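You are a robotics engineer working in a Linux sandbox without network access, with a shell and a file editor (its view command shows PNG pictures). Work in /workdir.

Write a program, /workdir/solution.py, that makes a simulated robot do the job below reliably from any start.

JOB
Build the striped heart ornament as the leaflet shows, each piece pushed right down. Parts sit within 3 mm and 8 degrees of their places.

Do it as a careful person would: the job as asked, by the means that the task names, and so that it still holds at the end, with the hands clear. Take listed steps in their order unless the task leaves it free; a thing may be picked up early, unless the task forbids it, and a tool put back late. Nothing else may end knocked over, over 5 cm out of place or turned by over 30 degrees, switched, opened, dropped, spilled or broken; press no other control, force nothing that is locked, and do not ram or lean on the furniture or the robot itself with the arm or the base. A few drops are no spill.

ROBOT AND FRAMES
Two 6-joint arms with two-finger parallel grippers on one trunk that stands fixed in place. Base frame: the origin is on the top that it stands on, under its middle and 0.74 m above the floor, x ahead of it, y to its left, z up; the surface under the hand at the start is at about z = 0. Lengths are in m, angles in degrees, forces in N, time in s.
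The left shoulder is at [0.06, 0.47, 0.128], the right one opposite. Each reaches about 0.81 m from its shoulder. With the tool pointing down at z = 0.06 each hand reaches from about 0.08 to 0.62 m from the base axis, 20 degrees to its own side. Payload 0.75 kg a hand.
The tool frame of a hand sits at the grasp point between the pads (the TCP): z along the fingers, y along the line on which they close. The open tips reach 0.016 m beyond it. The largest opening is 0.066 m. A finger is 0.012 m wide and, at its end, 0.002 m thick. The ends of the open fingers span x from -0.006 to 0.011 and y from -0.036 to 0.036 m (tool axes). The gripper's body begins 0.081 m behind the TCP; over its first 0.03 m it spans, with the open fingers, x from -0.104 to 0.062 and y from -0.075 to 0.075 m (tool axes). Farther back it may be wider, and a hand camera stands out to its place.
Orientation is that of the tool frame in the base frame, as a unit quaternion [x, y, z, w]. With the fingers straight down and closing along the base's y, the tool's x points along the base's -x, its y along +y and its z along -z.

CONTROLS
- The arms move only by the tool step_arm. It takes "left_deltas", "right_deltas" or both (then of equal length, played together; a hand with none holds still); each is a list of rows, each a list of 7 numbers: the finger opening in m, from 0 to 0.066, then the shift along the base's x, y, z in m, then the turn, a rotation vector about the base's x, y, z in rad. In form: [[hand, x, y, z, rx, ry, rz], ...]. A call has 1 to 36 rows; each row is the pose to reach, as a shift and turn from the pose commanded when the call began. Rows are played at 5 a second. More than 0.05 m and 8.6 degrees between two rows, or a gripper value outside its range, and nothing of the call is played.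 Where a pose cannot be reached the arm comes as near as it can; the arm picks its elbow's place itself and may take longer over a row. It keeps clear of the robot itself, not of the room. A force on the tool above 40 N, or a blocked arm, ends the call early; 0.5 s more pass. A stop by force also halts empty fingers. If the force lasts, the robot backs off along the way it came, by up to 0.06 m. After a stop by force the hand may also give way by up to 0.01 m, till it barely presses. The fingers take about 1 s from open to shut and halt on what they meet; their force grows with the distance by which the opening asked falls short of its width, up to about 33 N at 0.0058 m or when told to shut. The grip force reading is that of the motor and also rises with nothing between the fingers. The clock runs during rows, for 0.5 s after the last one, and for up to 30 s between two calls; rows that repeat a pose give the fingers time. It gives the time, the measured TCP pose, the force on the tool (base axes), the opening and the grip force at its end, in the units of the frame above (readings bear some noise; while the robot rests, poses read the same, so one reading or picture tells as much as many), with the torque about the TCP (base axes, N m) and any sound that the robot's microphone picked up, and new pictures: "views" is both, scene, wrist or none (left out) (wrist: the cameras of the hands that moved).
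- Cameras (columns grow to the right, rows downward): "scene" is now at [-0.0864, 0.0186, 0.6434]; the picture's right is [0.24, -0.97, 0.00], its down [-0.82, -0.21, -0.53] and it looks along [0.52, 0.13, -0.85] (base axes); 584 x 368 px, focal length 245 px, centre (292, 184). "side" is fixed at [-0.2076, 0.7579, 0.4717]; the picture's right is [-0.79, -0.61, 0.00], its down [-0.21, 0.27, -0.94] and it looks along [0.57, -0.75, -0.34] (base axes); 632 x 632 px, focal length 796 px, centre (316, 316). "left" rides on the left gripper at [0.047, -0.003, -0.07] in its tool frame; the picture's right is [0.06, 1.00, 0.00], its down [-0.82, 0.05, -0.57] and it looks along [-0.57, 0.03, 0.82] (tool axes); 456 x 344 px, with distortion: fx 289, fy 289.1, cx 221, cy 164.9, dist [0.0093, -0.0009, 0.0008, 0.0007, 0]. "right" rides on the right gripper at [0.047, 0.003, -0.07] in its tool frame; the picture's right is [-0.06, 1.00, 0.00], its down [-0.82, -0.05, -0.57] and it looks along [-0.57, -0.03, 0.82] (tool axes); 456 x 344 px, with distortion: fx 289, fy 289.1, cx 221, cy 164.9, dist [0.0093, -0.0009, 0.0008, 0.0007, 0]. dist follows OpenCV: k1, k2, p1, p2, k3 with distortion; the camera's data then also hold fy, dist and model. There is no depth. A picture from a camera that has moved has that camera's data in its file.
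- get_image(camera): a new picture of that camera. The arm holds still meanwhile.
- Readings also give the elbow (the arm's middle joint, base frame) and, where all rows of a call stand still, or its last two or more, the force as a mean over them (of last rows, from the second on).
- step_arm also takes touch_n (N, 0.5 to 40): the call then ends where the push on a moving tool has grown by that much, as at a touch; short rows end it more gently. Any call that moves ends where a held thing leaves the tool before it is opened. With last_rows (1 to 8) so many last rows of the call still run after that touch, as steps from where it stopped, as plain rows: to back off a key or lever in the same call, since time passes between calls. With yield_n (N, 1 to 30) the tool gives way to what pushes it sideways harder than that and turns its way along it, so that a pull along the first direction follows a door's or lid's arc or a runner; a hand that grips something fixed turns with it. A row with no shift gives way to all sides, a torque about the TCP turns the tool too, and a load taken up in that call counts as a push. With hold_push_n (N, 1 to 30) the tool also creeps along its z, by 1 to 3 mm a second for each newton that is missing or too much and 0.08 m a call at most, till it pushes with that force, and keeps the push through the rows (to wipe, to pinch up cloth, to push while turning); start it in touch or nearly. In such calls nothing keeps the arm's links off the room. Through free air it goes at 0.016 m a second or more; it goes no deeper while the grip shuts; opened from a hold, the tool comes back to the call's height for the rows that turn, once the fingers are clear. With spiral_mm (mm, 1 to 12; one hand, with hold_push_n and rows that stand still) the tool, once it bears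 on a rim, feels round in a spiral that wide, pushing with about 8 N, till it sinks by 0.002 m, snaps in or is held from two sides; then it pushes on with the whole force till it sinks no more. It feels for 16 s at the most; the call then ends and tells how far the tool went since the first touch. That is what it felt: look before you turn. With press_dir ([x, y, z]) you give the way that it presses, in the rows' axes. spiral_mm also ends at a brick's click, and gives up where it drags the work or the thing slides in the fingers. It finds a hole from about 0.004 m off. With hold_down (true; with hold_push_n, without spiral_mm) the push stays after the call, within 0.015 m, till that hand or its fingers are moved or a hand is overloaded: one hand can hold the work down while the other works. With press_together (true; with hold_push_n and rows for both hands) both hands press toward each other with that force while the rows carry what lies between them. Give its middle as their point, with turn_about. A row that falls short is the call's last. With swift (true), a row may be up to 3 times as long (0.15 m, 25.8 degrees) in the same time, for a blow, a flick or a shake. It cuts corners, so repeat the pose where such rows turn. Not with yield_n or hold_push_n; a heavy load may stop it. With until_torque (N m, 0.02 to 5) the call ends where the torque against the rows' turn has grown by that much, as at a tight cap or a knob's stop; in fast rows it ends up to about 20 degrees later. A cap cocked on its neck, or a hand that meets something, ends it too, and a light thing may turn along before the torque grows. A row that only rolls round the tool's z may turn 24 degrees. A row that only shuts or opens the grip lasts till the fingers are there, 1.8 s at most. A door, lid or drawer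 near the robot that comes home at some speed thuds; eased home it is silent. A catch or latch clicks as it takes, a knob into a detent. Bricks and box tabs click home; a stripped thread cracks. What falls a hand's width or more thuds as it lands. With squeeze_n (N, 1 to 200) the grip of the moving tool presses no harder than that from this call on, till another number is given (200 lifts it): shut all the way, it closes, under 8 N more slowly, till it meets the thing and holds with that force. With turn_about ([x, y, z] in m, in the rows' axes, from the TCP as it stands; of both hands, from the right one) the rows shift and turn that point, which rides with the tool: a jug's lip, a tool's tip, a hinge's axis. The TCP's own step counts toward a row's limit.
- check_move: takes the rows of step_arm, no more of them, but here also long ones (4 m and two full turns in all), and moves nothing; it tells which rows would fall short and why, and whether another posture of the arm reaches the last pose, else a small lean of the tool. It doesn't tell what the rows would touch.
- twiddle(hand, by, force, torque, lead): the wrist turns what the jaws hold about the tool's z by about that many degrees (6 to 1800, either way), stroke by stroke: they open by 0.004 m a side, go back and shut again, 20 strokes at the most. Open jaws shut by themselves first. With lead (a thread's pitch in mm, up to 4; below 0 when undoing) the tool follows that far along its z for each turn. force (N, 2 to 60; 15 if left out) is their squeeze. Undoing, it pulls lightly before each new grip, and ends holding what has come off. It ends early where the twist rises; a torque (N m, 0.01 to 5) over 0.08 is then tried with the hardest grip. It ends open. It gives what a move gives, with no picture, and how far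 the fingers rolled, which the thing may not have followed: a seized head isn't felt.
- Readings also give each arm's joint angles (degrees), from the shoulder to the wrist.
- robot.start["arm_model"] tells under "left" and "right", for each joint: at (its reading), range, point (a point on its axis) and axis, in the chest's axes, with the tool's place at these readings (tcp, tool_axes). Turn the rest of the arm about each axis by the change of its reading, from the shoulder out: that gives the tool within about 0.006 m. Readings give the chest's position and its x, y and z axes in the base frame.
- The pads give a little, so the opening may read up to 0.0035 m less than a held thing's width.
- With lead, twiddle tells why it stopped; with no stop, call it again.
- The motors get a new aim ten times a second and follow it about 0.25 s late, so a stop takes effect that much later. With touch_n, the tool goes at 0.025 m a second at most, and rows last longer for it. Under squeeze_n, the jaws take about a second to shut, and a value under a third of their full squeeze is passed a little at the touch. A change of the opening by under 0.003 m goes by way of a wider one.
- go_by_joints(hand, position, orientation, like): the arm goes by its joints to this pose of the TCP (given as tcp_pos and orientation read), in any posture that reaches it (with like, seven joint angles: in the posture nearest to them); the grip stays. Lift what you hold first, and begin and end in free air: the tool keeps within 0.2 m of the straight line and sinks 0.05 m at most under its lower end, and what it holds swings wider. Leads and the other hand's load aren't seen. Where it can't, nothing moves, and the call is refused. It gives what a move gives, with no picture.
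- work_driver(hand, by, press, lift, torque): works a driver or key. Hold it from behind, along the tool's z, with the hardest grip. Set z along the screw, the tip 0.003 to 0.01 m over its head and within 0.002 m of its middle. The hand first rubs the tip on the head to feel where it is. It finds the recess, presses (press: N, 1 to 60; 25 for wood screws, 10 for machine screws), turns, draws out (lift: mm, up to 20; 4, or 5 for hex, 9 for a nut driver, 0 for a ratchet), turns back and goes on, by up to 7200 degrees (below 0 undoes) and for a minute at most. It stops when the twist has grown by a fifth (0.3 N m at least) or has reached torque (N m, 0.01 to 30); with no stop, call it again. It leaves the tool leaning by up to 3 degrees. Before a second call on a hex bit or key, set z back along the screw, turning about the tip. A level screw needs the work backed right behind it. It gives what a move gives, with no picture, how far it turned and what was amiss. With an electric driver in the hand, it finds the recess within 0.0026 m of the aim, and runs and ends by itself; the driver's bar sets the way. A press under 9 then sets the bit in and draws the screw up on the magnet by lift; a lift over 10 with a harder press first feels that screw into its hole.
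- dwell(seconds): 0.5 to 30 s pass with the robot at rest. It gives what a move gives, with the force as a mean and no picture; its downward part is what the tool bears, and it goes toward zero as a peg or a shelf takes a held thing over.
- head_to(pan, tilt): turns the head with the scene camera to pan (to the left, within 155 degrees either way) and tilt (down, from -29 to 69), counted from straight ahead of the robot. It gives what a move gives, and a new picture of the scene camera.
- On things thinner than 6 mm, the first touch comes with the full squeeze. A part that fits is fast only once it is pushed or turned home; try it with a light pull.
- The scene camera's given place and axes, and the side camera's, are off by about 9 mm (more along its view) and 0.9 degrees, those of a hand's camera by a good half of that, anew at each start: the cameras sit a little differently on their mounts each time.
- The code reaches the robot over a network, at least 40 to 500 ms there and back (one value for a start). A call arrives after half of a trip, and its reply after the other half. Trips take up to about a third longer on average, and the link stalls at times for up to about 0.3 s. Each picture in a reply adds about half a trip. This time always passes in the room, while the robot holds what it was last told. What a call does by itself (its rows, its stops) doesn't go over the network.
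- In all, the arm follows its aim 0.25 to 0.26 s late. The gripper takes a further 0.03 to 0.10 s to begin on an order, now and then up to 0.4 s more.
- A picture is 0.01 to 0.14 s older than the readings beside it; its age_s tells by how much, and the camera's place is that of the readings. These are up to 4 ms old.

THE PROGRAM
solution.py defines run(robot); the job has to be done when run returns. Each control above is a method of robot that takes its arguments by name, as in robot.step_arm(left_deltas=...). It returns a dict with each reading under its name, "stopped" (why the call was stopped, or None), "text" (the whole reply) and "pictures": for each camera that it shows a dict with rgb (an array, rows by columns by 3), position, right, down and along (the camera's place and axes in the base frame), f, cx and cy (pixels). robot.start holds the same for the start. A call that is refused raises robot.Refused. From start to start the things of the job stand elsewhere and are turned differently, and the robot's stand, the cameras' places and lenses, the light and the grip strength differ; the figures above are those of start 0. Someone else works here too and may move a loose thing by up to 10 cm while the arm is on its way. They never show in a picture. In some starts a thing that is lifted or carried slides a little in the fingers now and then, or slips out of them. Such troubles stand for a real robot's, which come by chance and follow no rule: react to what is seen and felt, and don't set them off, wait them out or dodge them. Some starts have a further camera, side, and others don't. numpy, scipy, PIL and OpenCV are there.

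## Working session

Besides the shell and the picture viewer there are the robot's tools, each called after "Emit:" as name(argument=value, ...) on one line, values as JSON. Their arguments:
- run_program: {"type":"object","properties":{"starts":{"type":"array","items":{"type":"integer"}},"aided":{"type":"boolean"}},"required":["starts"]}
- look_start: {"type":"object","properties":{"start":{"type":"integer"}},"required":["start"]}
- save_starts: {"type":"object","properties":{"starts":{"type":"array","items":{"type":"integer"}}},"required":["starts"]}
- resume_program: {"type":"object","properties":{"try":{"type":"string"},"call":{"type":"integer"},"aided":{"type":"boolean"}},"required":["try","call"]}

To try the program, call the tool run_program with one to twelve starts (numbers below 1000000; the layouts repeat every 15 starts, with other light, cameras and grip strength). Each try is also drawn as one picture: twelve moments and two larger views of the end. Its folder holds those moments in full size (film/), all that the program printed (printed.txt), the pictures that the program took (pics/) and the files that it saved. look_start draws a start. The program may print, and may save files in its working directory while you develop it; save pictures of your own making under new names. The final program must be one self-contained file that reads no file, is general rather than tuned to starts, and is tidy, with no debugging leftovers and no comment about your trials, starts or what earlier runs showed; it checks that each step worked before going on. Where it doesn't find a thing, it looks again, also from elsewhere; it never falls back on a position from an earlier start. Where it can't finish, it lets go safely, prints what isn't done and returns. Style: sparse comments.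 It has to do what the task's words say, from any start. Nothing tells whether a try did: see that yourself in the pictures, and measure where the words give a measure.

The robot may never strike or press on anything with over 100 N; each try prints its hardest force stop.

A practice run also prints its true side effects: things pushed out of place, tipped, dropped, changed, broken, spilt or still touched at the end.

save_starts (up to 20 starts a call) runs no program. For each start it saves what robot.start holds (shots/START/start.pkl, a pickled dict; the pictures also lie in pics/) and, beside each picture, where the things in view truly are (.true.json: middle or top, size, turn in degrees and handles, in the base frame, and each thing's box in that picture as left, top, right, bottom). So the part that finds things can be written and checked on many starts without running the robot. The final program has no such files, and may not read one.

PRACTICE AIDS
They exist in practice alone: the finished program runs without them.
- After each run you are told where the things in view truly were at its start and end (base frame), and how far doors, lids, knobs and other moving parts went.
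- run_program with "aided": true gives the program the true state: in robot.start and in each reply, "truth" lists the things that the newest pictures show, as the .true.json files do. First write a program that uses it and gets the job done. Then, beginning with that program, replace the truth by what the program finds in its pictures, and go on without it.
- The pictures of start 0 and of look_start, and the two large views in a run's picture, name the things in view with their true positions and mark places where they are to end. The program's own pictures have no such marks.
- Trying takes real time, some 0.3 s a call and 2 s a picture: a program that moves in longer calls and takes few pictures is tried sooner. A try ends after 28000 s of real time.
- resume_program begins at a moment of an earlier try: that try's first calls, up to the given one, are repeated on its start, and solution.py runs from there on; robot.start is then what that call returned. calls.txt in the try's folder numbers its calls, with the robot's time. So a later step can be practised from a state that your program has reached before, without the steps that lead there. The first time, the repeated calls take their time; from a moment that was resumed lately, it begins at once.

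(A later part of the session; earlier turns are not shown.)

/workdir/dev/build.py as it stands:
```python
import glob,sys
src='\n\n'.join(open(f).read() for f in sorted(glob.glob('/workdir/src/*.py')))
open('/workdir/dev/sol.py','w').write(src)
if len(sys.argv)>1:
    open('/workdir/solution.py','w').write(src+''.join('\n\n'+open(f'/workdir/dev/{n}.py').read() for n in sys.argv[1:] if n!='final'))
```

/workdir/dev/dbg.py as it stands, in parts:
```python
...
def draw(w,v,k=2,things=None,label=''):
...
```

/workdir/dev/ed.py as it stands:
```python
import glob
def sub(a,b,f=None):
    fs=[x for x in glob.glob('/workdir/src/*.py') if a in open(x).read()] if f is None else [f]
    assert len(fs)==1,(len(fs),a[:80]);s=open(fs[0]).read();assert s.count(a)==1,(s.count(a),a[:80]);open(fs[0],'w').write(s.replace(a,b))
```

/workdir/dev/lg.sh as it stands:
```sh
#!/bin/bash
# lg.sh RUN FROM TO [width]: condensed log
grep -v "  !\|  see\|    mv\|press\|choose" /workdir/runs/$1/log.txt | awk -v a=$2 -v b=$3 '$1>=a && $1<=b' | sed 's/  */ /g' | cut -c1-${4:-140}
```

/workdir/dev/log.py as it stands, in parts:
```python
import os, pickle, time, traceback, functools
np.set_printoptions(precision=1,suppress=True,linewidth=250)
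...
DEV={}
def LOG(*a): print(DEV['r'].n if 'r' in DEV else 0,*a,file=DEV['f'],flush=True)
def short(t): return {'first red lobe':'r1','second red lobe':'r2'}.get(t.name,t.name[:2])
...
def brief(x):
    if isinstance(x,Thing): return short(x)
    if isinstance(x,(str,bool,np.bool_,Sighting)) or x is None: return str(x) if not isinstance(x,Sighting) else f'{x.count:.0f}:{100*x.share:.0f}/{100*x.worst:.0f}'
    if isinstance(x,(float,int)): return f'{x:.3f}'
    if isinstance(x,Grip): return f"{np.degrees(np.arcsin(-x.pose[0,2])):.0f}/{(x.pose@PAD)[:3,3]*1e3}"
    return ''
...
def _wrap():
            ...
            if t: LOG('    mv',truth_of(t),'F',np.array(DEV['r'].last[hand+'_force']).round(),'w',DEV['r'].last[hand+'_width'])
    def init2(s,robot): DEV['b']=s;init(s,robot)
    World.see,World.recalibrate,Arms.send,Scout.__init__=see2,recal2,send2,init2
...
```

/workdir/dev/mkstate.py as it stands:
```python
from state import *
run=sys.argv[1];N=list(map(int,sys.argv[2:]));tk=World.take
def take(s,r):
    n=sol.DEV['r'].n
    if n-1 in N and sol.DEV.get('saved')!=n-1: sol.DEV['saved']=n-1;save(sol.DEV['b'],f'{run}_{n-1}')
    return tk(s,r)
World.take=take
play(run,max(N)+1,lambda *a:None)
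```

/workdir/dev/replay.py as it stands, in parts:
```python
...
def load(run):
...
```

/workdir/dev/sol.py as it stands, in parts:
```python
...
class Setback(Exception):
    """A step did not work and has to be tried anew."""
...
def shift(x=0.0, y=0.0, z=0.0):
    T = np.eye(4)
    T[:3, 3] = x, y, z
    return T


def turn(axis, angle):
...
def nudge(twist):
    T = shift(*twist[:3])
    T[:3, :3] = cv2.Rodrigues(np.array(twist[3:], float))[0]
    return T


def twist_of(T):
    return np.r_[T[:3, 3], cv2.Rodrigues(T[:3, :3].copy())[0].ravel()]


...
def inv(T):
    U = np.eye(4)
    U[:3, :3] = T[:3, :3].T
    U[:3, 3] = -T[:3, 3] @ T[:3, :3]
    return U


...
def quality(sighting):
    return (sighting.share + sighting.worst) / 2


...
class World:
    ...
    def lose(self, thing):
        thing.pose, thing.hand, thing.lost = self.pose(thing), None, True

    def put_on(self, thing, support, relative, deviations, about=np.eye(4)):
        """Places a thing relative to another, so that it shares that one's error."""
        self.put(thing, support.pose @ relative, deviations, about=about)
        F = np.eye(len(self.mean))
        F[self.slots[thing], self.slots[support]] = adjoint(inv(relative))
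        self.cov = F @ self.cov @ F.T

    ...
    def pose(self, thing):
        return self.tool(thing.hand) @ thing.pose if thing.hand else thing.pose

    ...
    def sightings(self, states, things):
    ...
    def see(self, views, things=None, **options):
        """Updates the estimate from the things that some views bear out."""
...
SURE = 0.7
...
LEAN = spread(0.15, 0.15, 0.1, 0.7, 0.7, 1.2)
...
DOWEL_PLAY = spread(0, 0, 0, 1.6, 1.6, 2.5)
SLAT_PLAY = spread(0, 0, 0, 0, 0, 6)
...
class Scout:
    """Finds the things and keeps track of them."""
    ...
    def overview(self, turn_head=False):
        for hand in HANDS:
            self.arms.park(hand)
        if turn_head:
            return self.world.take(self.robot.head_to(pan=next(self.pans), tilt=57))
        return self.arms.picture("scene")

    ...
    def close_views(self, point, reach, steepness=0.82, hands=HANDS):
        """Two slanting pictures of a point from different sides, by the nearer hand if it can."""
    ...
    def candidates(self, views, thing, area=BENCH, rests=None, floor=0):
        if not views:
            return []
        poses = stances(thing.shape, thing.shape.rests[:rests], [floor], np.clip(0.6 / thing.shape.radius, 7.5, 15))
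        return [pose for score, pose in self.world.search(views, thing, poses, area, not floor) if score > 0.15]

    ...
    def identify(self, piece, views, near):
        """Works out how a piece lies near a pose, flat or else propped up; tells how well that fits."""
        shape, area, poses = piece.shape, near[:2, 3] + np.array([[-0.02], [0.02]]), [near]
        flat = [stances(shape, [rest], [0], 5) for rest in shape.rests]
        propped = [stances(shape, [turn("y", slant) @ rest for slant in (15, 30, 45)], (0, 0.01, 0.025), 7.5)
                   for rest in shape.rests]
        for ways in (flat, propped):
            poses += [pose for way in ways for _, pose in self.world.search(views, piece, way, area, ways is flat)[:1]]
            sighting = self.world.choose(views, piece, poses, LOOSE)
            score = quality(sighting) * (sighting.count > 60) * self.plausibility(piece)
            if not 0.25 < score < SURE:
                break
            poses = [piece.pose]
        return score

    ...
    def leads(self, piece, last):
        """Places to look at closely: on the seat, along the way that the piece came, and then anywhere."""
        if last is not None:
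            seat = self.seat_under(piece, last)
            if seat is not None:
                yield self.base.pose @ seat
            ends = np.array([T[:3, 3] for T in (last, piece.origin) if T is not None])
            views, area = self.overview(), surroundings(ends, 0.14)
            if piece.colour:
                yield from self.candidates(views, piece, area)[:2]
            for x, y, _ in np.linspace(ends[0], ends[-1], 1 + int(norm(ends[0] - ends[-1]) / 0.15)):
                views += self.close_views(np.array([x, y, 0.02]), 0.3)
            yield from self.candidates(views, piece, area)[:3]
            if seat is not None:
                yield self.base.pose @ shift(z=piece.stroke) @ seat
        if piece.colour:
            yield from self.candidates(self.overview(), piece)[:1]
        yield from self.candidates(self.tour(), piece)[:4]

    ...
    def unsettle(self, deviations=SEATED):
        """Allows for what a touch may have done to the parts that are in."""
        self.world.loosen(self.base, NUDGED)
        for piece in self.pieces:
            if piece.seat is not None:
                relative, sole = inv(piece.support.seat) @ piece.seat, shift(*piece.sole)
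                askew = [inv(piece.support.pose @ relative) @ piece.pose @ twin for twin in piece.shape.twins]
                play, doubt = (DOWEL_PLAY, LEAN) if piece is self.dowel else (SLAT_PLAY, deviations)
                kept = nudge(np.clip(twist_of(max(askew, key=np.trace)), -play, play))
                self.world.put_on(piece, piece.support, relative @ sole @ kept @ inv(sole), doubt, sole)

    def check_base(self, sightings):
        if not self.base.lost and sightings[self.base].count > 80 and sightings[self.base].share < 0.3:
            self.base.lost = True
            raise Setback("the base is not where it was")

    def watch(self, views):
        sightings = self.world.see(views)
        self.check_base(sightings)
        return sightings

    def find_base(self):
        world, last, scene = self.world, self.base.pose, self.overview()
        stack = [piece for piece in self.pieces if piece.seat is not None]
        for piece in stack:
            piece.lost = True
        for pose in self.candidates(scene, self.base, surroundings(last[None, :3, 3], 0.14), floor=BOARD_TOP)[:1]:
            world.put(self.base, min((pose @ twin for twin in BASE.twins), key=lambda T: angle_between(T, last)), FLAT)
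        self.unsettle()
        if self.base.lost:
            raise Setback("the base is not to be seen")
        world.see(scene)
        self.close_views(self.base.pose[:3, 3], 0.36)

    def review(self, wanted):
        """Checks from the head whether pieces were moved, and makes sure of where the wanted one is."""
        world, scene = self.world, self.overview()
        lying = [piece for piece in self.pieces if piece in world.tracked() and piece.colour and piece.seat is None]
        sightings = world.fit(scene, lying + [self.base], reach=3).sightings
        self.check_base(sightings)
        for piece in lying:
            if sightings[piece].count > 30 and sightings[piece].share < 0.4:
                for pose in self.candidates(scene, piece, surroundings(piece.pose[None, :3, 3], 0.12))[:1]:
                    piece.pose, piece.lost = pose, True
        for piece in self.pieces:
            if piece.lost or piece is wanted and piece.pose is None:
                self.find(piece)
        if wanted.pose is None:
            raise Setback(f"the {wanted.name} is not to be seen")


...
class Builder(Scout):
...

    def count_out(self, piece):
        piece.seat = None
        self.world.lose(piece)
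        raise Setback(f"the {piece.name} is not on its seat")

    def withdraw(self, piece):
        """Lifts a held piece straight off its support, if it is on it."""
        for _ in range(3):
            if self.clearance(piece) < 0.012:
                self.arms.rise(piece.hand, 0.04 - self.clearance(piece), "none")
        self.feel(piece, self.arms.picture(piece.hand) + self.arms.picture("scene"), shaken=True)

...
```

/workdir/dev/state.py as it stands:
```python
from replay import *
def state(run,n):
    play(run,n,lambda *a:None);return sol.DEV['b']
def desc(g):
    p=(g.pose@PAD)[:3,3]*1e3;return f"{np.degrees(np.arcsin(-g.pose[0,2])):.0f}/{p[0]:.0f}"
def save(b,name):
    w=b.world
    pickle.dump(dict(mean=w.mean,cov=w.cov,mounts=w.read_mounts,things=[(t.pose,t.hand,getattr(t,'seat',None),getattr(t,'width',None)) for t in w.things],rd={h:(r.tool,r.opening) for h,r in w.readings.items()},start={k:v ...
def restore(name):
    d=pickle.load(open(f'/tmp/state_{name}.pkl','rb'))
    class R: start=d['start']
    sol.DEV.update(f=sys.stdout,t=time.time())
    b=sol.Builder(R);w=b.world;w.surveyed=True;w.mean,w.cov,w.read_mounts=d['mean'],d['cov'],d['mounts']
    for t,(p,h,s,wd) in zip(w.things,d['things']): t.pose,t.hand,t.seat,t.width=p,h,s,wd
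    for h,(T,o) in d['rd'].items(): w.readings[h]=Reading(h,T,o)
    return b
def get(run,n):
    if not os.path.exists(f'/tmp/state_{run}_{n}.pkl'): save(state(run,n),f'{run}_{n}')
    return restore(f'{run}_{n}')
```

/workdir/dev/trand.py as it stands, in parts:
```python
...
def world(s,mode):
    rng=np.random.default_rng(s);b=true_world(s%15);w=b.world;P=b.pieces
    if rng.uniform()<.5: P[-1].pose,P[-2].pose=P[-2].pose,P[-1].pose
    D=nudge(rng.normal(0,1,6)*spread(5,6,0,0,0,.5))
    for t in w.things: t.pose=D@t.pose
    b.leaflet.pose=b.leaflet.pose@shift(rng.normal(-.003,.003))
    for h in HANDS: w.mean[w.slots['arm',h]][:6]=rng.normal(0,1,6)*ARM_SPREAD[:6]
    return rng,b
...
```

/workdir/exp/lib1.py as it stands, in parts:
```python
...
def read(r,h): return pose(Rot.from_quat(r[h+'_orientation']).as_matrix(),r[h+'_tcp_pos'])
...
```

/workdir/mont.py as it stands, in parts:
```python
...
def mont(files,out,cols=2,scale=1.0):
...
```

```bash
cd /workdir; dev/lg.sh 027_start87 30 200 150; awk '$1>=66 && $1<=93' runs/027_start87/log.txt | sed 's/  */ /g' | cut -c1-130
```

```text
32 DROP do 1 9
34 == insert do t=454
36 == insert do t=461
39 == insert do t=477
41 == insert do t=485
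45 == enter do t=496
50 SETBACK the dowel slipped out of the fingers
50 == recover t=511
51 == back_out left t=513
52 == review do t=515
55 == find do t=523
62 identify do -> 0.855 do[-54.7 -5.3 45.8] lean[55.1 7.5] yaw77.6 T[-56 -4 47] t75 y8
62 == grasp do left 72/[ 3.5 0. 45. ] 0.032 t=589
70 == insert do t=615
73 == enter do t=629
93 enter do -> False do[ 2.5 -0.9 121.9] lean[ 1.1 -1.2] yaw0.6 T[ 3 -5 121] t178 y-90
93 == withdraw do t=699
97 == enter do t=713
118 enter do -> False do[ 0.3 -3.5 122.6] lean[0.3 1.9] yaw0.3 T[ 0 -4 121] t178 y-90
118 == withdraw do t=790
122 == enter do t=799
140 enter do -> False do[ 1.4 -0.5 121.7] lean[ 0.5 -0.8] yaw0.9 T[ 2 -3 121] t178 y-90
140 == withdraw do t=856
144 == enter do t=867
166 enter do -> False do[ 0.6 -5.9 122.6] lean[0.1 1.8] yaw0.3 T[ 1 -6 121] t178 y-90
166 == withdraw do t=934
170 == enter do t=942
181 enter do -> True do[ 0.9 1.1 113.6] lean[0.7 0.7] yaw0.7 T[ 1 1 112] t179 y-90
181 == slide_home do t=980
187 slide_home do -> True do[ 0.7 -1.2 100.9] lean[ 0.3 -0.3] yaw-0.4 T[ 1 0 99] t179 y89
187 == release do t=1000
187 == let_go do 0.032 t=1000
191 == review sp t=1011
193 == grasp sp left 50/[-4. 0. 12.] 0.052 t=1028
200 JUMP [-35.1 -23.9]
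66 see l do134:99/99 pu11:0/0 | do[-56. -4.2 48. ] lean[55. 7.8] yaw75.1 T[-56 -4 47] t75 y8
69 mv do[-57.1 -1. 70. ] lean[-55.1 -7.1] yaw79.9 T[-57 -1 71] t75 y6 F [ 0. -2. -6.] w 0.0107
70 mv do[-55.1 -7.3 155.4] lean[-55.1 -7.7] yaw76.2 T[-56 -7 156] t75 y6 F [ 1. -2. -5.] w 0.0107
70 see l do155:95/87 | do[-55.6 -7.6 156.2] lean[-54.7 -7.6] yaw78.1 T[-56 -7 156] t75 y6
70 == insert do t=615
71 mv do[-37. 31.6 164.6] lean[ 1.7 -1.4] yaw1.9 T[-37 32 164] t178 y-88 F [ 6. -6. -2.] w 0.0107
72 see ls do273:98/97 pu110:66/44 | do[-37. 32. 165.] lean[ 1.7 -1. ] yaw1.9 T[-37 32 164] t178 y-88
73 mv do[ -1.5 3.1 158.8] lean[-0.1 0.3] yaw0.6 T[ -2 3 158] t179 y-89 F [-5. 4. 0.] w 0.0107
73 see l do153:99/98 | do[ -1.5 3.1 159.2] lean[-0.1 0.4] yaw0.6 T[ -2 3 158] t179 y-89
73 == enter do t=629
74 mv do[ -0.2 -0. 143.9] lean[-0.1 0.2] yaw-0.4 T[ 0 0 142] t179 y-90 F [-6. 5. 0.] w 0.0107
74 see l do152:98/97 | do[ -0.1 -0. 143.9] lean[-0.1 0.3] yaw-0.4 T[ 0 0 142] t179 y-90
75 mv do[ 3.3 -0.9 140.5] lean[-0.4 0.3] yaw0.1 T[ 3 -1 139] t179 y-90 F [1. 1. 3.] w 0.0107
75 see l do151:98/97 | do[ 3.2 -1. 140.8] lean[-0.4 0.4] yaw0.1 T[ 3 -1 139] t179 y-90
76 mv do[ 1.9 0.2 130.5] lean[0.5 0.1] yaw0.5 T[ 2 0 129] t179 y-89 F [ 0. -0. 4.] w 0.0107
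76 see l do151:99/98 | do[ 1.9 0.3 130.5] lean[0.5 0.1] yaw0.5 T[ 2 0 129] t179 y-89
77 mv do[ -0.3 -0.2 126.6] lean[ 1.1 -0.1] yaw0.1 T[ 0 0 125] t179 y-90 F [-0. 1. 3.] w 0.0107
77 see l do151:99/98 | do[ -0.1 0. 126.6] lean[ 1.1 -0.1] yaw0.2 T[ 0 0 125] t179 y-90
78 mv do[ 0.1 0.3 125.8] lean[ 1. -0.1] yaw0.1 T[ 0 0 124] t179 y-90 F [-1. 2. 3.] w 0.0107
78 see l do151:99/99 | do[ -0.1 0.2 125.9] lean[ 1. -0.1] yaw0.1 T[ 0 0 124] t179 y-90
79 mv do[ 0.4 0.3 124.9] lean[ 0.5 -0.2] yaw-0.1 T[ 0 0 123] t179 y-90 F [-1. 2. 2.] w 0.0107
79 see l do151:99/98 | do[ 0.4 0.8 124.8] lean[ 0.5 -0.6] yaw-0.0 T[ 0 0 123] t179 y-90
80 mv do[ 3.2 -0.5 125.6] lean[-0.2 0.2] yaw0.6 T[ 4 -1 124] t179 y-89 F [ 0. -1. 3.] w 0.0107
80 see l do150:97/82 | do[ 3.5 0.3 125.6] lean[-0.2 -0.5] yaw0.6 T[ 4 -1 124] t179 y-89
81 mv do[ 1.5 0. 124.4] lean[ 0.9 -0.1] yaw0.7 T[ 1 -2 123] t178 y-89 F [0. 0. 3.] w 0.0107
81 see l do151:99/98 | do[ 1.4 0.5 124.5] lean[ 0.9 -0.5] yaw0.7 T[ 1 -2 123] t178 y-89
82 mv do[ 0.7 0.7 123. ] lean[ 1.1 -0.4] yaw0.3 T[ 1 -2 121] t178 y-90 F [-4. 4. 3.] w 0.0107
82 see l do151:95/94 | do[ 0.7 0.6 122.9] lean[ 1. -0.3] yaw0.3 T[ 1 -2 121] t178 y-90
83 mv do[ 1.3 -0.5 122.8] lean[1.2 0. ] yaw0.5 T[ 1 -2 121] t178 y-90 F [-2. 3. 5.] w 0.0107
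84 mv do[ 1.8 -1.2 122.8] lean[1.2 0.4] yaw0.5 T[ 1 -3 121] t178 y-90 F [-0. 1. 7.] w 0.0107
85 mv do[ 1.2 -1.1 122.5] lean[1.2 0.3] yaw0.3 T[ 1 -3 121] t178 y-90 F [1. 0. 2.] w 0.0107
85 see l do151:87/84 | do[ 1.4 -0.1 122.6] lean[ 1.1 -0.8] yaw0.3 T[ 1 -3 121] t178 y-90
85 press do 0.115 -> True do[ 1.4 -0.1 122.6] lean[ 1.1 -0.8] yaw0.3 T[ 1 -3 121] t178 y-90
86 mv do[ 2. -0.3 122.8] lean[ 1.3 -0.8] yaw0.7 T[ 2 -4 121] t178 y-90 F [1. 0. 4.] w 0.0107
87 mv do[ 2.3 -0.6 122.9] lean[ 1.1 -0.7] yaw0.8 T[ 2 -4 121] t178 y-89 F [0. 0. 8.] w 0.0107
88 mv do[ 3.4 -1.4 122.6] lean[ 1.1 -0.3] yaw1.1 T[ 3 -4 121] t177 y-89 F [ 0. -1. 9.] w 0.0107
89 mv do[ 2.6 -1.3 122.6] lean[ 1. -0.5] yaw0.8 T[ 3 -4 121] t178 y-90 F [0. 1. 4.] w 0.0107
89 see l do150:87/85 | do[ 2.4 -0.5 122.6] lean[ 1.2 -1. ] yaw0.8 T[ 3 -4 121] t178 y-90
89 press do 0.115 -> True do[ 2.4 -0.5 122.6] lean[ 1.2 -1. ] yaw0.8 T[ 3 -4 121] t178 y-90
90 mv do[ 2.8 -0.6 122.2] lean[ 1.2 -0.8] yaw0.7 T[ 3 -4 121] t177 y-90 F [2. 0. 7.] w 0.0107
91 mv do[ 3.8 -0.9 122. ] lean[ 1.3 -0.5] yaw1.1 T[ 3 -4 121] t177 y-89 F [-0. 1. 10.] w 0.0107
92 mv do[ 3.6 -1.8 122.1] lean[0.9 0. ] yaw0.9 T[ 3 -5 121] t177 y-89 F [-1. 1. 12.] w 0.0107
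93 mv do[ 2.6 -1.5 122. ] lean[ 1. -0.2] yaw0.6 T[ 3 -5 121] t178 y-90 F [ 1. -1. 5.] w 0.0107
93 see l do146:73/69 | do[ 2.5 -0.9 121.9] lean[ 1.1 -1.2] yaw0.6 T[ 3 -5 121] t178 y-90
93 press do 0.115 -> True do[ 2.5 -0.9 121.9] lean[ 1.1 -1.2] yaw0.6 T[ 3 -5 121] t178 y-90
93 enter do -> False do[ 2.5 -0.9 121.9] lean[ 1.1 -1.2] yaw0.6 T[ 3 -5 121] t178 y-90
93 == withdraw do t=699
```

```bash
cd /workdir; ls runs/027_start75/pics | awk -F_ '$1>=30 && $1<=42' | tr '\n' ' '; sed -n 34,46p runs/027_start75/calls.txt | cut -c1-100; cat mont.py
```

```text
031_right.json 031_right.png 032_right.json 032_right.png 034_right.json 034_right.png 037_scene.json 037_scene.png 038_left.json 038_left.png 039_left.json 039_left.png 040_left.json 040_left.png 042_left.json 042_left.png 34 196.2 s step_arm
35 198.0 s step_arm
36 204.8 s step_arm
37 207.0 s step_arm
38 207.2 s get_image
39 207.6 s get_image
40 211.7 s step_arm
41 217.0 s step_arm
42 230.6 s step_arm
43 235.6 s step_arm
44 245.0 s step_arm
45 251.6 s step_arm
46 258.5 s step_arm
import cv2,sys,numpy as np
def mont(files,out,cols=2,scale=1.0):
    ims=[cv2.imread(f) if isinstance(f,str) else f for f in files]
    ims=[cv2.resize(i,None,fx=scale,fy=scale,interpolation=cv2.INTER_CUBIC if scale>1 else cv2.INTER_AREA) for i in ims]
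    h=max(i.shape[0] for i in ims);w=max(i.shape[1] for i in ims)
    rows=(len(ims)+cols-1)//cols
    M=np.zeros((rows*h,cols*w,3),np.uint8)
    for k,i in enumerate(ims):
        M[k//cols*h:k//cols*h+i.shape[0],k%cols*w:k%cols*w+i.shape[1]]=i
        if isinstance(files[k],str): cv2.putText(M,files[k][-28:],(k%cols*w+3,k//cols*h+12),0,0.4,(0,255,0),1)
    cv2.imwrite(out,M)
if __name__=='__main__':
    mont(sys.argv[4:],sys.argv[1],int(sys.argv[2]),float(sys.argv[3]))
```

```bash
cd /workdir; ls runs/027_start75/pics/*.png | awk -F/ '{print $NF}' | sed -n 22,40p | tr '\n' ' '; python3 mont.py v/m.png 3 1 $(ls runs/027_start75/pics/*.png | awk -F'[/_]' '$5>=48 && $5<=62' | head -6)
```

```text
037_scene.png 038_left.png 039_left.png 040_left.png 042_left.png 043_left.png 046_left.png 048_scene.png 049_left.png 054_scene.png 055_scene.png 056_left.png 057_left.png 058_left.png 060_left.png 061_left.png 063_left.png 066_right.png 067_right.png 
```

View /workdir/v/m.png

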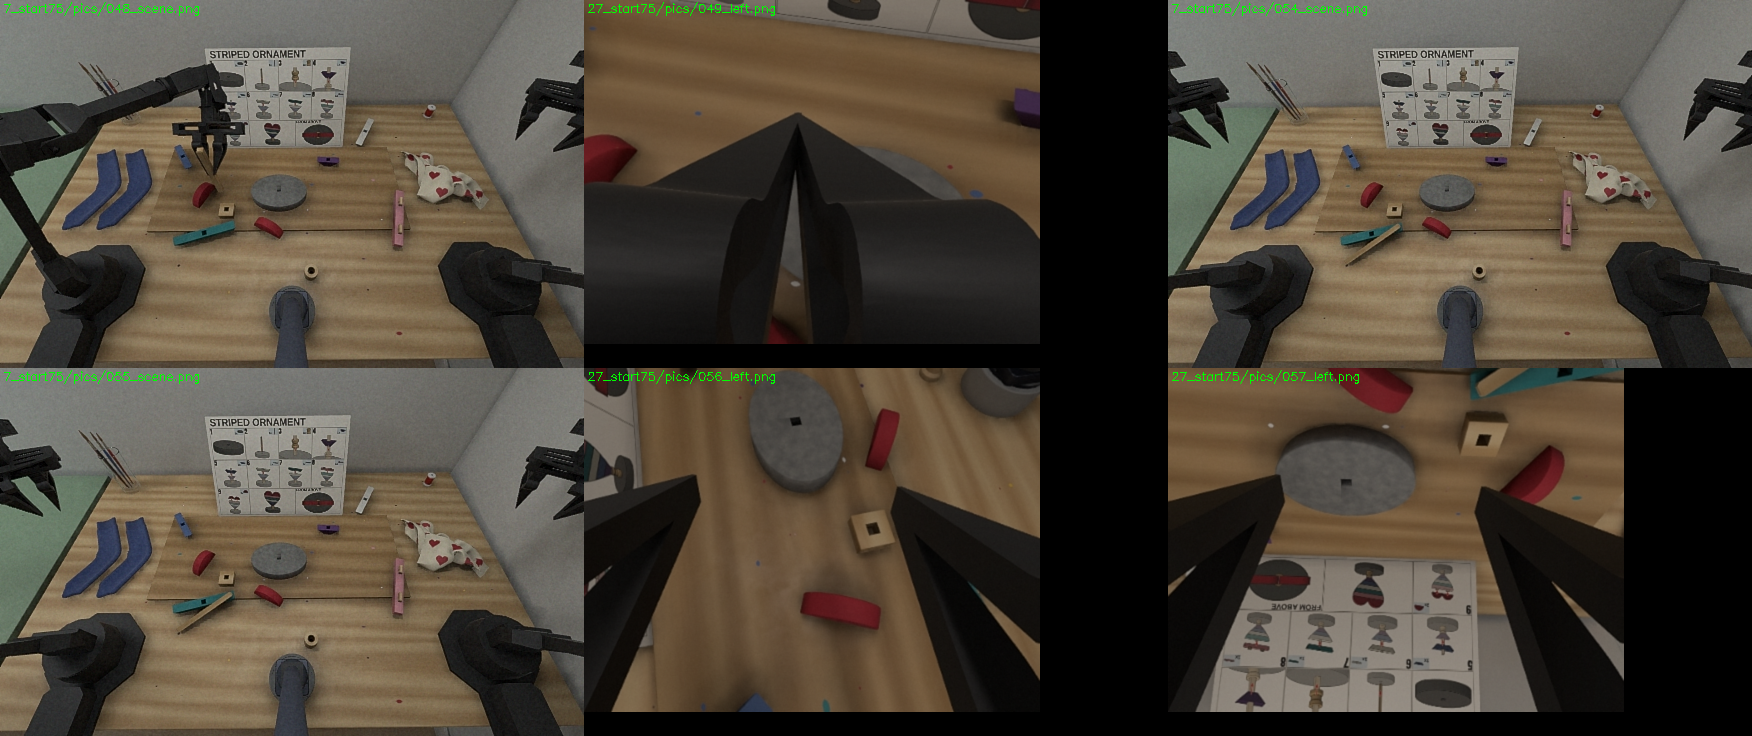

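```bash
cd /workdir/dev; cat > e.py <<'E'
from ed import sub
sub('''        shape, area, poses = piece.shape, near[:2, 3] + np.array([[-0.02], [0.02]]), [near]
''','''        shape, poses = piece.shape, [near]
''')
sub('''        for ways in (flat, propped):
''','''        for ways, reach in ((flat, 0.02), (propped, 0.04)):
            area = near[:2, 3] + [[-reach], [reach]]
''')
sub('''            if not 0.25 < score < SURE:
                break
''','''            if score > SURE or quality(sighting) < 0.25:
                break
''')
sub('''        if piece.colour:
            yield from self.candidates(self.overview(), piece)[:1]
''','''        yield from self.candidates(self.overview(), piece)[:2]
''')
sub('''    def check_base(self, sightings):
        if not self.base.lost and sightings[self.base].count > 80 and sightings[self.base].share < 0.3:
            self.base.lost = True
            raise Setback("the base is not where it was")
''','''    def stack(self):
        return [piece for piece in self.pieces if piece.seat is not None]

    def count_out(self, piece):
        piece.seat = None
        self.world.lose(piece)
        raise Setback(f"the {piece.name} is not on its seat")

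    def check_stack(self, sightings):
        if self.base.lost:
            return
        if quality(sightings[self.base]) < min(0.45, (sightings[self.base].count - 30) / 200):
            self.base.lost = True
            raise Setback("the base is not where it was")
        for top in self.stack()[-1:]:
            if sightings[top].count > 120 and quality(sightings[top]) < 0.25:
                self.count_out(top)
''')
sub('''    def count_out(self, piece):
        piece.seat = None
        self.world.lose(piece)
        raise Setback(f"the {piece.name} is not on its seat")

    def withdraw''','''    def withdraw''')
sub('''        sightings = self.world.see(views)
        self.check_base(sightings)
''','''        sightings = self.world.see(views)
        self.check_stack(sightings)
''')
sub('''lying + [self.base], reach=3).sightings
        self.check_base(sightings)
''','''lying + [self.base] + self.stack(), reach=3).sightings
        self.check_stack(sightings)
''')
sub('''        stack = [piece for piece in self.pieces if piece.seat is not None]
        for piece in stack:
            piece.lost = True
''','''        for piece in self.stack():
            piece.lost = True
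''')
sub('''        self.close_views(self.base.pose[:3, 3], 0.36)
''','''        self.watch(self.close_views(self.base.pose[:3, 3], 0.36) or scene)
''')
sub('''        for piece in self.pieces:
            if piece.seat is not None:
                relative, sole = inv(piece.support.seat) @ piece.seat, shift(*piece.sole)
                askew = [inv(piece.support.pose @ relative) @ piece.pose @ twin for twin in piece.shape.twins]
                play, doubt = (DOWEL_PLAY, LEAN) if piece is self.dowel else (SLAT_PLAY, deviations)
                kept = nudge(np.clip(twist_of(max(askew, key=np.trace)), -play, play))
                self.world.put_on(piece, piece.support, relative @ sole @ kept @ inv(sole), doubt, sole)
''','''        for piece in self.stack():
            relative, sole = inv(piece.support.seat) @ piece.seat, shift(*piece.sole)
            askew = [inv(piece.support.pose @ relative) @ piece.pose @ twin for twin in piece.shape.twins]
            play, doubt = (DOWEL_PLAY, LEAN) if piece is self.dowel else (SLAT_PLAY, deviations)
            kept = nudge(np.clip(twist_of(max(askew, key=np.trace)), -play, play))
            self.world.put_on(piece, piece.support, relative @ sole @ kept @ inv(sole), doubt, sole)
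''')
s=open('log.py').read()
s=s.replace("    def init2(","""    chk=getattr(Scout,'check_stack',None)
    def chk2(s,r):
        if sys._getframe(1).f_code.co_name=='review': LOG('  see S',' '.join(short(t)+brief(x) for t,x in r.items() if t is s.base or x.share<.7))
        return chk(s,r)
    Scout.check_stack=chk2
    def init2(""").replace("traceback, functools","traceback, functools, sys")
open('log.py','w').write(s)
E
python3 e.py; python3 build.py; cat > t10.py <<'E'
"""t10.py RUN STATE_CALL piece x y calls...: identify from saved pictures"""
from state import *
run,n,k=sys.argv[1],int(sys.argv[2]),int(sys.argv[3]);b=get(run,n);L=load(run);p=b.pieces[k];p.pose=None
sol.DEV['r']=type('R',(),dict(n=0,last={}))()
views=[v for c in sys.argv[6:] for v in b.world.take(L[int(c)][2])];t=time.time()
near=shift(float(sys.argv[4]),float(sys.argv[5]),.006)@turn('z',-83)@turn('y',90)
print(b.identify(p,views,near),time.time()-t)
E
OWN=027_start75 python3 mkstate.py 027_start75 29 | tail -1; python3 t10.py 027_start75 29 0 .127 .222 42 43
```

```text
replay ended at 31
0    choose do -> 288:60/49 do[-135.7  188.5   11.1] lean[-21.9  49. ] yaw81.7
0    choose do -> 292:77/57 do[-135.7  189.    11.8] lean[-22.3  48.9] yaw90.0
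0    identify do -> 0.000 do[-135.7  189.    11.8] lean[-22.3  48.9] yaw90.0
0.0 13.587874174118042
```

```bash
cd /workdir/dev; cat >> t10.py <<'E'
mont([draw(b.world,v,1.3) for v in views],'/workdir/v/m.png',3)
E
python3 t10.py 027_start75 29 0 .127 .222 42 43 39
```

```text
0    choose do -> 527:59/39 do[-148.   193.9   13.1] lean[-28.5  47.5] yaw-89.1
0    choose do -> 605:80/63 do[-153.7  188.6   26.8] lean[-30.4  47.1] yaw-81.2
0    identify do -> 0.716 do[-153.7  188.6   26.8] lean[-30.4  47.1] yaw-81.2
0.7162652264683106 20.09395456314087
```

View /workdir/v/m.png

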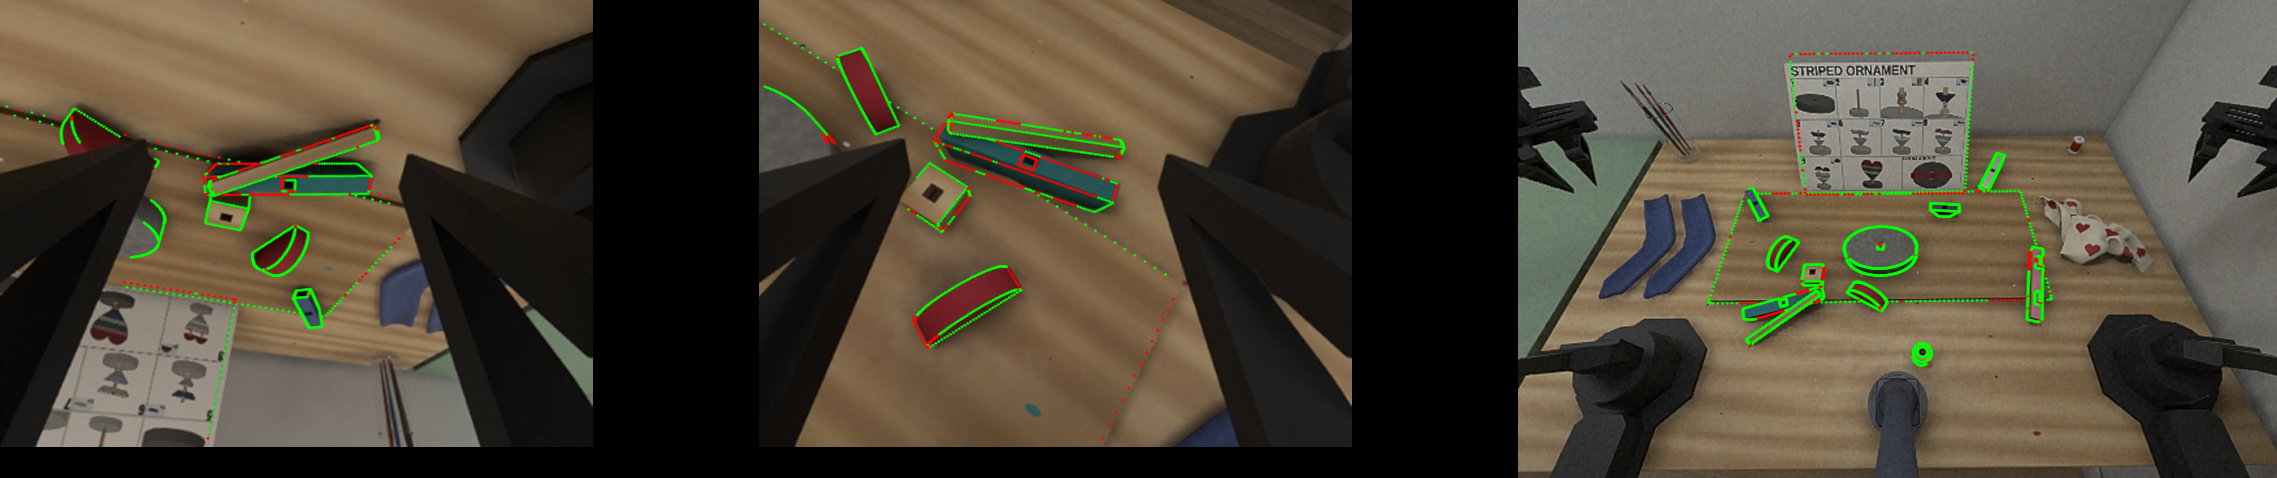

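```bash
cd /workdir/dev; cat > e.py <<'E'
from ed import sub
sub('''            shown = views or self.close_views(near[:3, 3], 0.23 if self.world.surveyed else 0.3)
            score = self.identify(piece, shown, near) if shown else 0
''','''            shown = views or self.close_views(near[:3, 3], 0.23 if self.world.surveyed else 0.3) + self.overview()
            score = self.identify(piece, shown, near)
''')
E
python3 e.py; python3 build.py; cd ..; awk '$1>=300 && $1<=309' runs/027_start88/log.txt | sed 's/  */ /g' | cut -c1-150 | tail -8;  awk '$1>=287 && $1<=326' runs/027_start89/log.txt | grep -v "  see\|choose"| sed 's/  */ /g' | cut -c1-150; awk '$1>=26 && $1<=50' runs/027_start87/log.txt | grep -v "  see"| sed 's/  */ /g' | cut -c1-150
```

```text
302 see l te179:100/100 | wh[ 0.5 1.3 132.6] lean[0.2 0.4] yaw-0.2 T[ 0 2 132] t0 y0 te[115.2 254.4 20.6] lean[-0.1 0. ] yaw-8.2 T[115 253 21] t0 y-8
303 see l te160:100/100 | wh[ 0.5 1.3 132.6] lean[0.2 0.4] yaw-0.2 T[ 0 2 132] t0 y0 te[115.2 254.4 20.6] lean[-0.1 0.2] yaw-8.1 T[115 253 21] t0 y-8
304 see l te161:100/100 | wh[ 0.5 1.3 132.6] lean[0.2 0.4] yaw-0.2 T[ 0 2 132] t0 y0 te[115.2 254.4 20.5] lean[0.3 0.2] yaw-8.1 T[115 253 21] t0 y-8
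305 see l te153:100/100 | wh[ 0.5 1.3 132.6] lean[0.2 0.4] yaw-0.2 T[ 0 2 132] t0 y0 te[115.2 254.4 20.4] lean[0.4 0.2] yaw-8.1 T[115 253 21] t0 y-8
308 mv te[111. 258.5 43.9] lean[ 1.8 -1.3] yaw-8.0 T[111 256 46] t2 y-8 F [ 2. -1. -5.] w 0.0211
309 ! ['stopped in row 8 (left hand): the held thing left the tool; the commanded pose is now the measured one']
309 SETBACK the teal slat slipped out of the fingers
309 == recover t=1263
288 == grasp pi right 30/[0. 0. 2.5] 0.042 t=1247
295 SETBACK the pink slat slipped out of the fingers
295 == recover t=1274
296 == back_out right t=1275
297 == review pi t=1277
299 == find pi t=1284
302 identify pi -> 0.897 pi[ -32.7 -146.8 21.7] lean[-0.1 -0.3] yaw80.7 T[ -32 -146 21] t0 y81
302 == grasp pi right 30/[0. 0. 2.5] 0.042 t=1305
309 mv pi[ -33.3 -152.5 44.8] lean[-0.8 2.6] yaw80.8 T[ -33 -151 45] t2 y81 F [ 0. 0. -6.] w 0.0215
310 ! ['stopped in row 10 (right hand): the held thing left the tool; the commanded pose is now the measured one']
310 SETBACK the pink slat slipped out of the fingers
310 == recover t=1338
311 == review pi t=1340
313 == find pi t=1349
316 identify pi -> 0.908 pi[ -30.1 -128.2 21.8] lean[ 0.1 -0.1] yaw84.8 T[ -29 -127 21] t0 y85
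316 == grasp pi right 30/[0. 0. 2.5] 0.042 t=1372
323 mv pi[ -31.1 -134. 45.4] lean[1.1 2.3] yaw85.1 T[ -31 -133 45] t2 y85 F [ 0. 0. -7.] w 0.0215
324 mv pi[ -65.4 -122.1 117.1] lean[-0.1 0.4] yaw85.2 T[ -65 -121 116] t1 y85 F [-0. 1. -6.] w 0.0215
324 == insert pi t=1403
326 mv pi[-34.8 -34.5 232.9] lean[3.5 1.1] yaw1.8 T[-35 -34 232] t4 y2 F [-3. -5. -2.] w 0.0215
32 mv do[-57.5 147.8 122.4] lean[ 0.7 -1.7] yaw0.5 T[-58 146 121] t2 y1 F [ 1. -1. -6.] w 0.011
32 DROP do 1 9
33 mv do[-56.5 143.8 198. ] lean[ 0.2 -0.4] yaw-0.2 T[-56 162 150] t14 y0 F [ 0. -2. -5.] w 0.005
34 choose do -> 58:62/57 do[-56.2 148.5 198.7] lean[-0.3 12.3] yaw-0.1 T[-55 162 150] t14 y0
34 == insert do t=454
35 mv do[-34.6 36.8 164.5] lean[-0.5 0.8] yaw-0.3 T[-35 65 121] t5 y1 F [-4. 6. 3.] w 0.0053
36 choose do -> 121:55/47 do[-34.8 40.4 152.2] lean[ -0.1 -11.8] yaw-0.1 T[-35 65 120] t5 y1
36 == insert do t=461
38 mv do[-36.1 -37.3 150.5] lean[ 0.7 -0.8] yaw0.3 T[-58 -38 115] t3 y-85 F [-2. 10. -2.] w 0.005
39 choose do -> 55:47/37 do[-38.3 -37.2 156.7] lean[ 7.2 -0.6] yaw0.4 T[-58 -38 115] t3 y-85
39 == insert do t=477
40 mv do[-34.1 -36.7 158.8] lean[0.1 0. ] yaw-0.1 T[-57 -37 115] t2 y-86 F [-1. -4. 4.] w 0.005
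41 choose do -> 15:100/100 do[-36. -37.3 164. ] lean[-12.3 -0.9] yaw0.2 T[-56 -37 115] t2 y-86
41 == insert do t=485
42 mv do[-33.7 -31.5 142.1] lean[-0.5 -2.5] yaw-0.2 T[-64 -30 99] t11 y-86 F [ 0. -5. -4.] w 0.005
44 mv do[ 2.4 -3.3 162.6] lean[0.4 0.9] yaw0.3 T[-31 -7 121] t16 y-87 F [ 2. -12. -1.] w 0.005
45 choose do -> 20:100/100 do[ 4.1 -2.9 156.9] lean[-1.8 3.4] yaw0.5 T[-31 -6 121] t16 y-87
45 == enter do t=496
46 mv do[ 2.6 1.6 155.1] lean[-0.9 2.3] yaw0.7 T[-33 -2 119] t17 y-87 F [1. 2. 1.] w 0.005
47 mv do[ 8.2 2.2 152.3] lean[-1.2 1.7] yaw1.0 T[-30 -2 118] t20 y-86 F [ 2. 2. 15.] w 0.005
48 mv do[ 18.3 4.9 145.6] lean[-1.8 4.4] yaw2.5 T[-24 0 116] t25 y-86 F [ 8. -3. 24.] w 0.005
49 choose do -> 75:56/47 do[ 35.9 7.3 158.3] lean[1.6 2.3] yaw2.1 T[-49 2 89] t29 y-86
50 SETBACK the dowel slipped out of the fingers
50 == recover t=511
```

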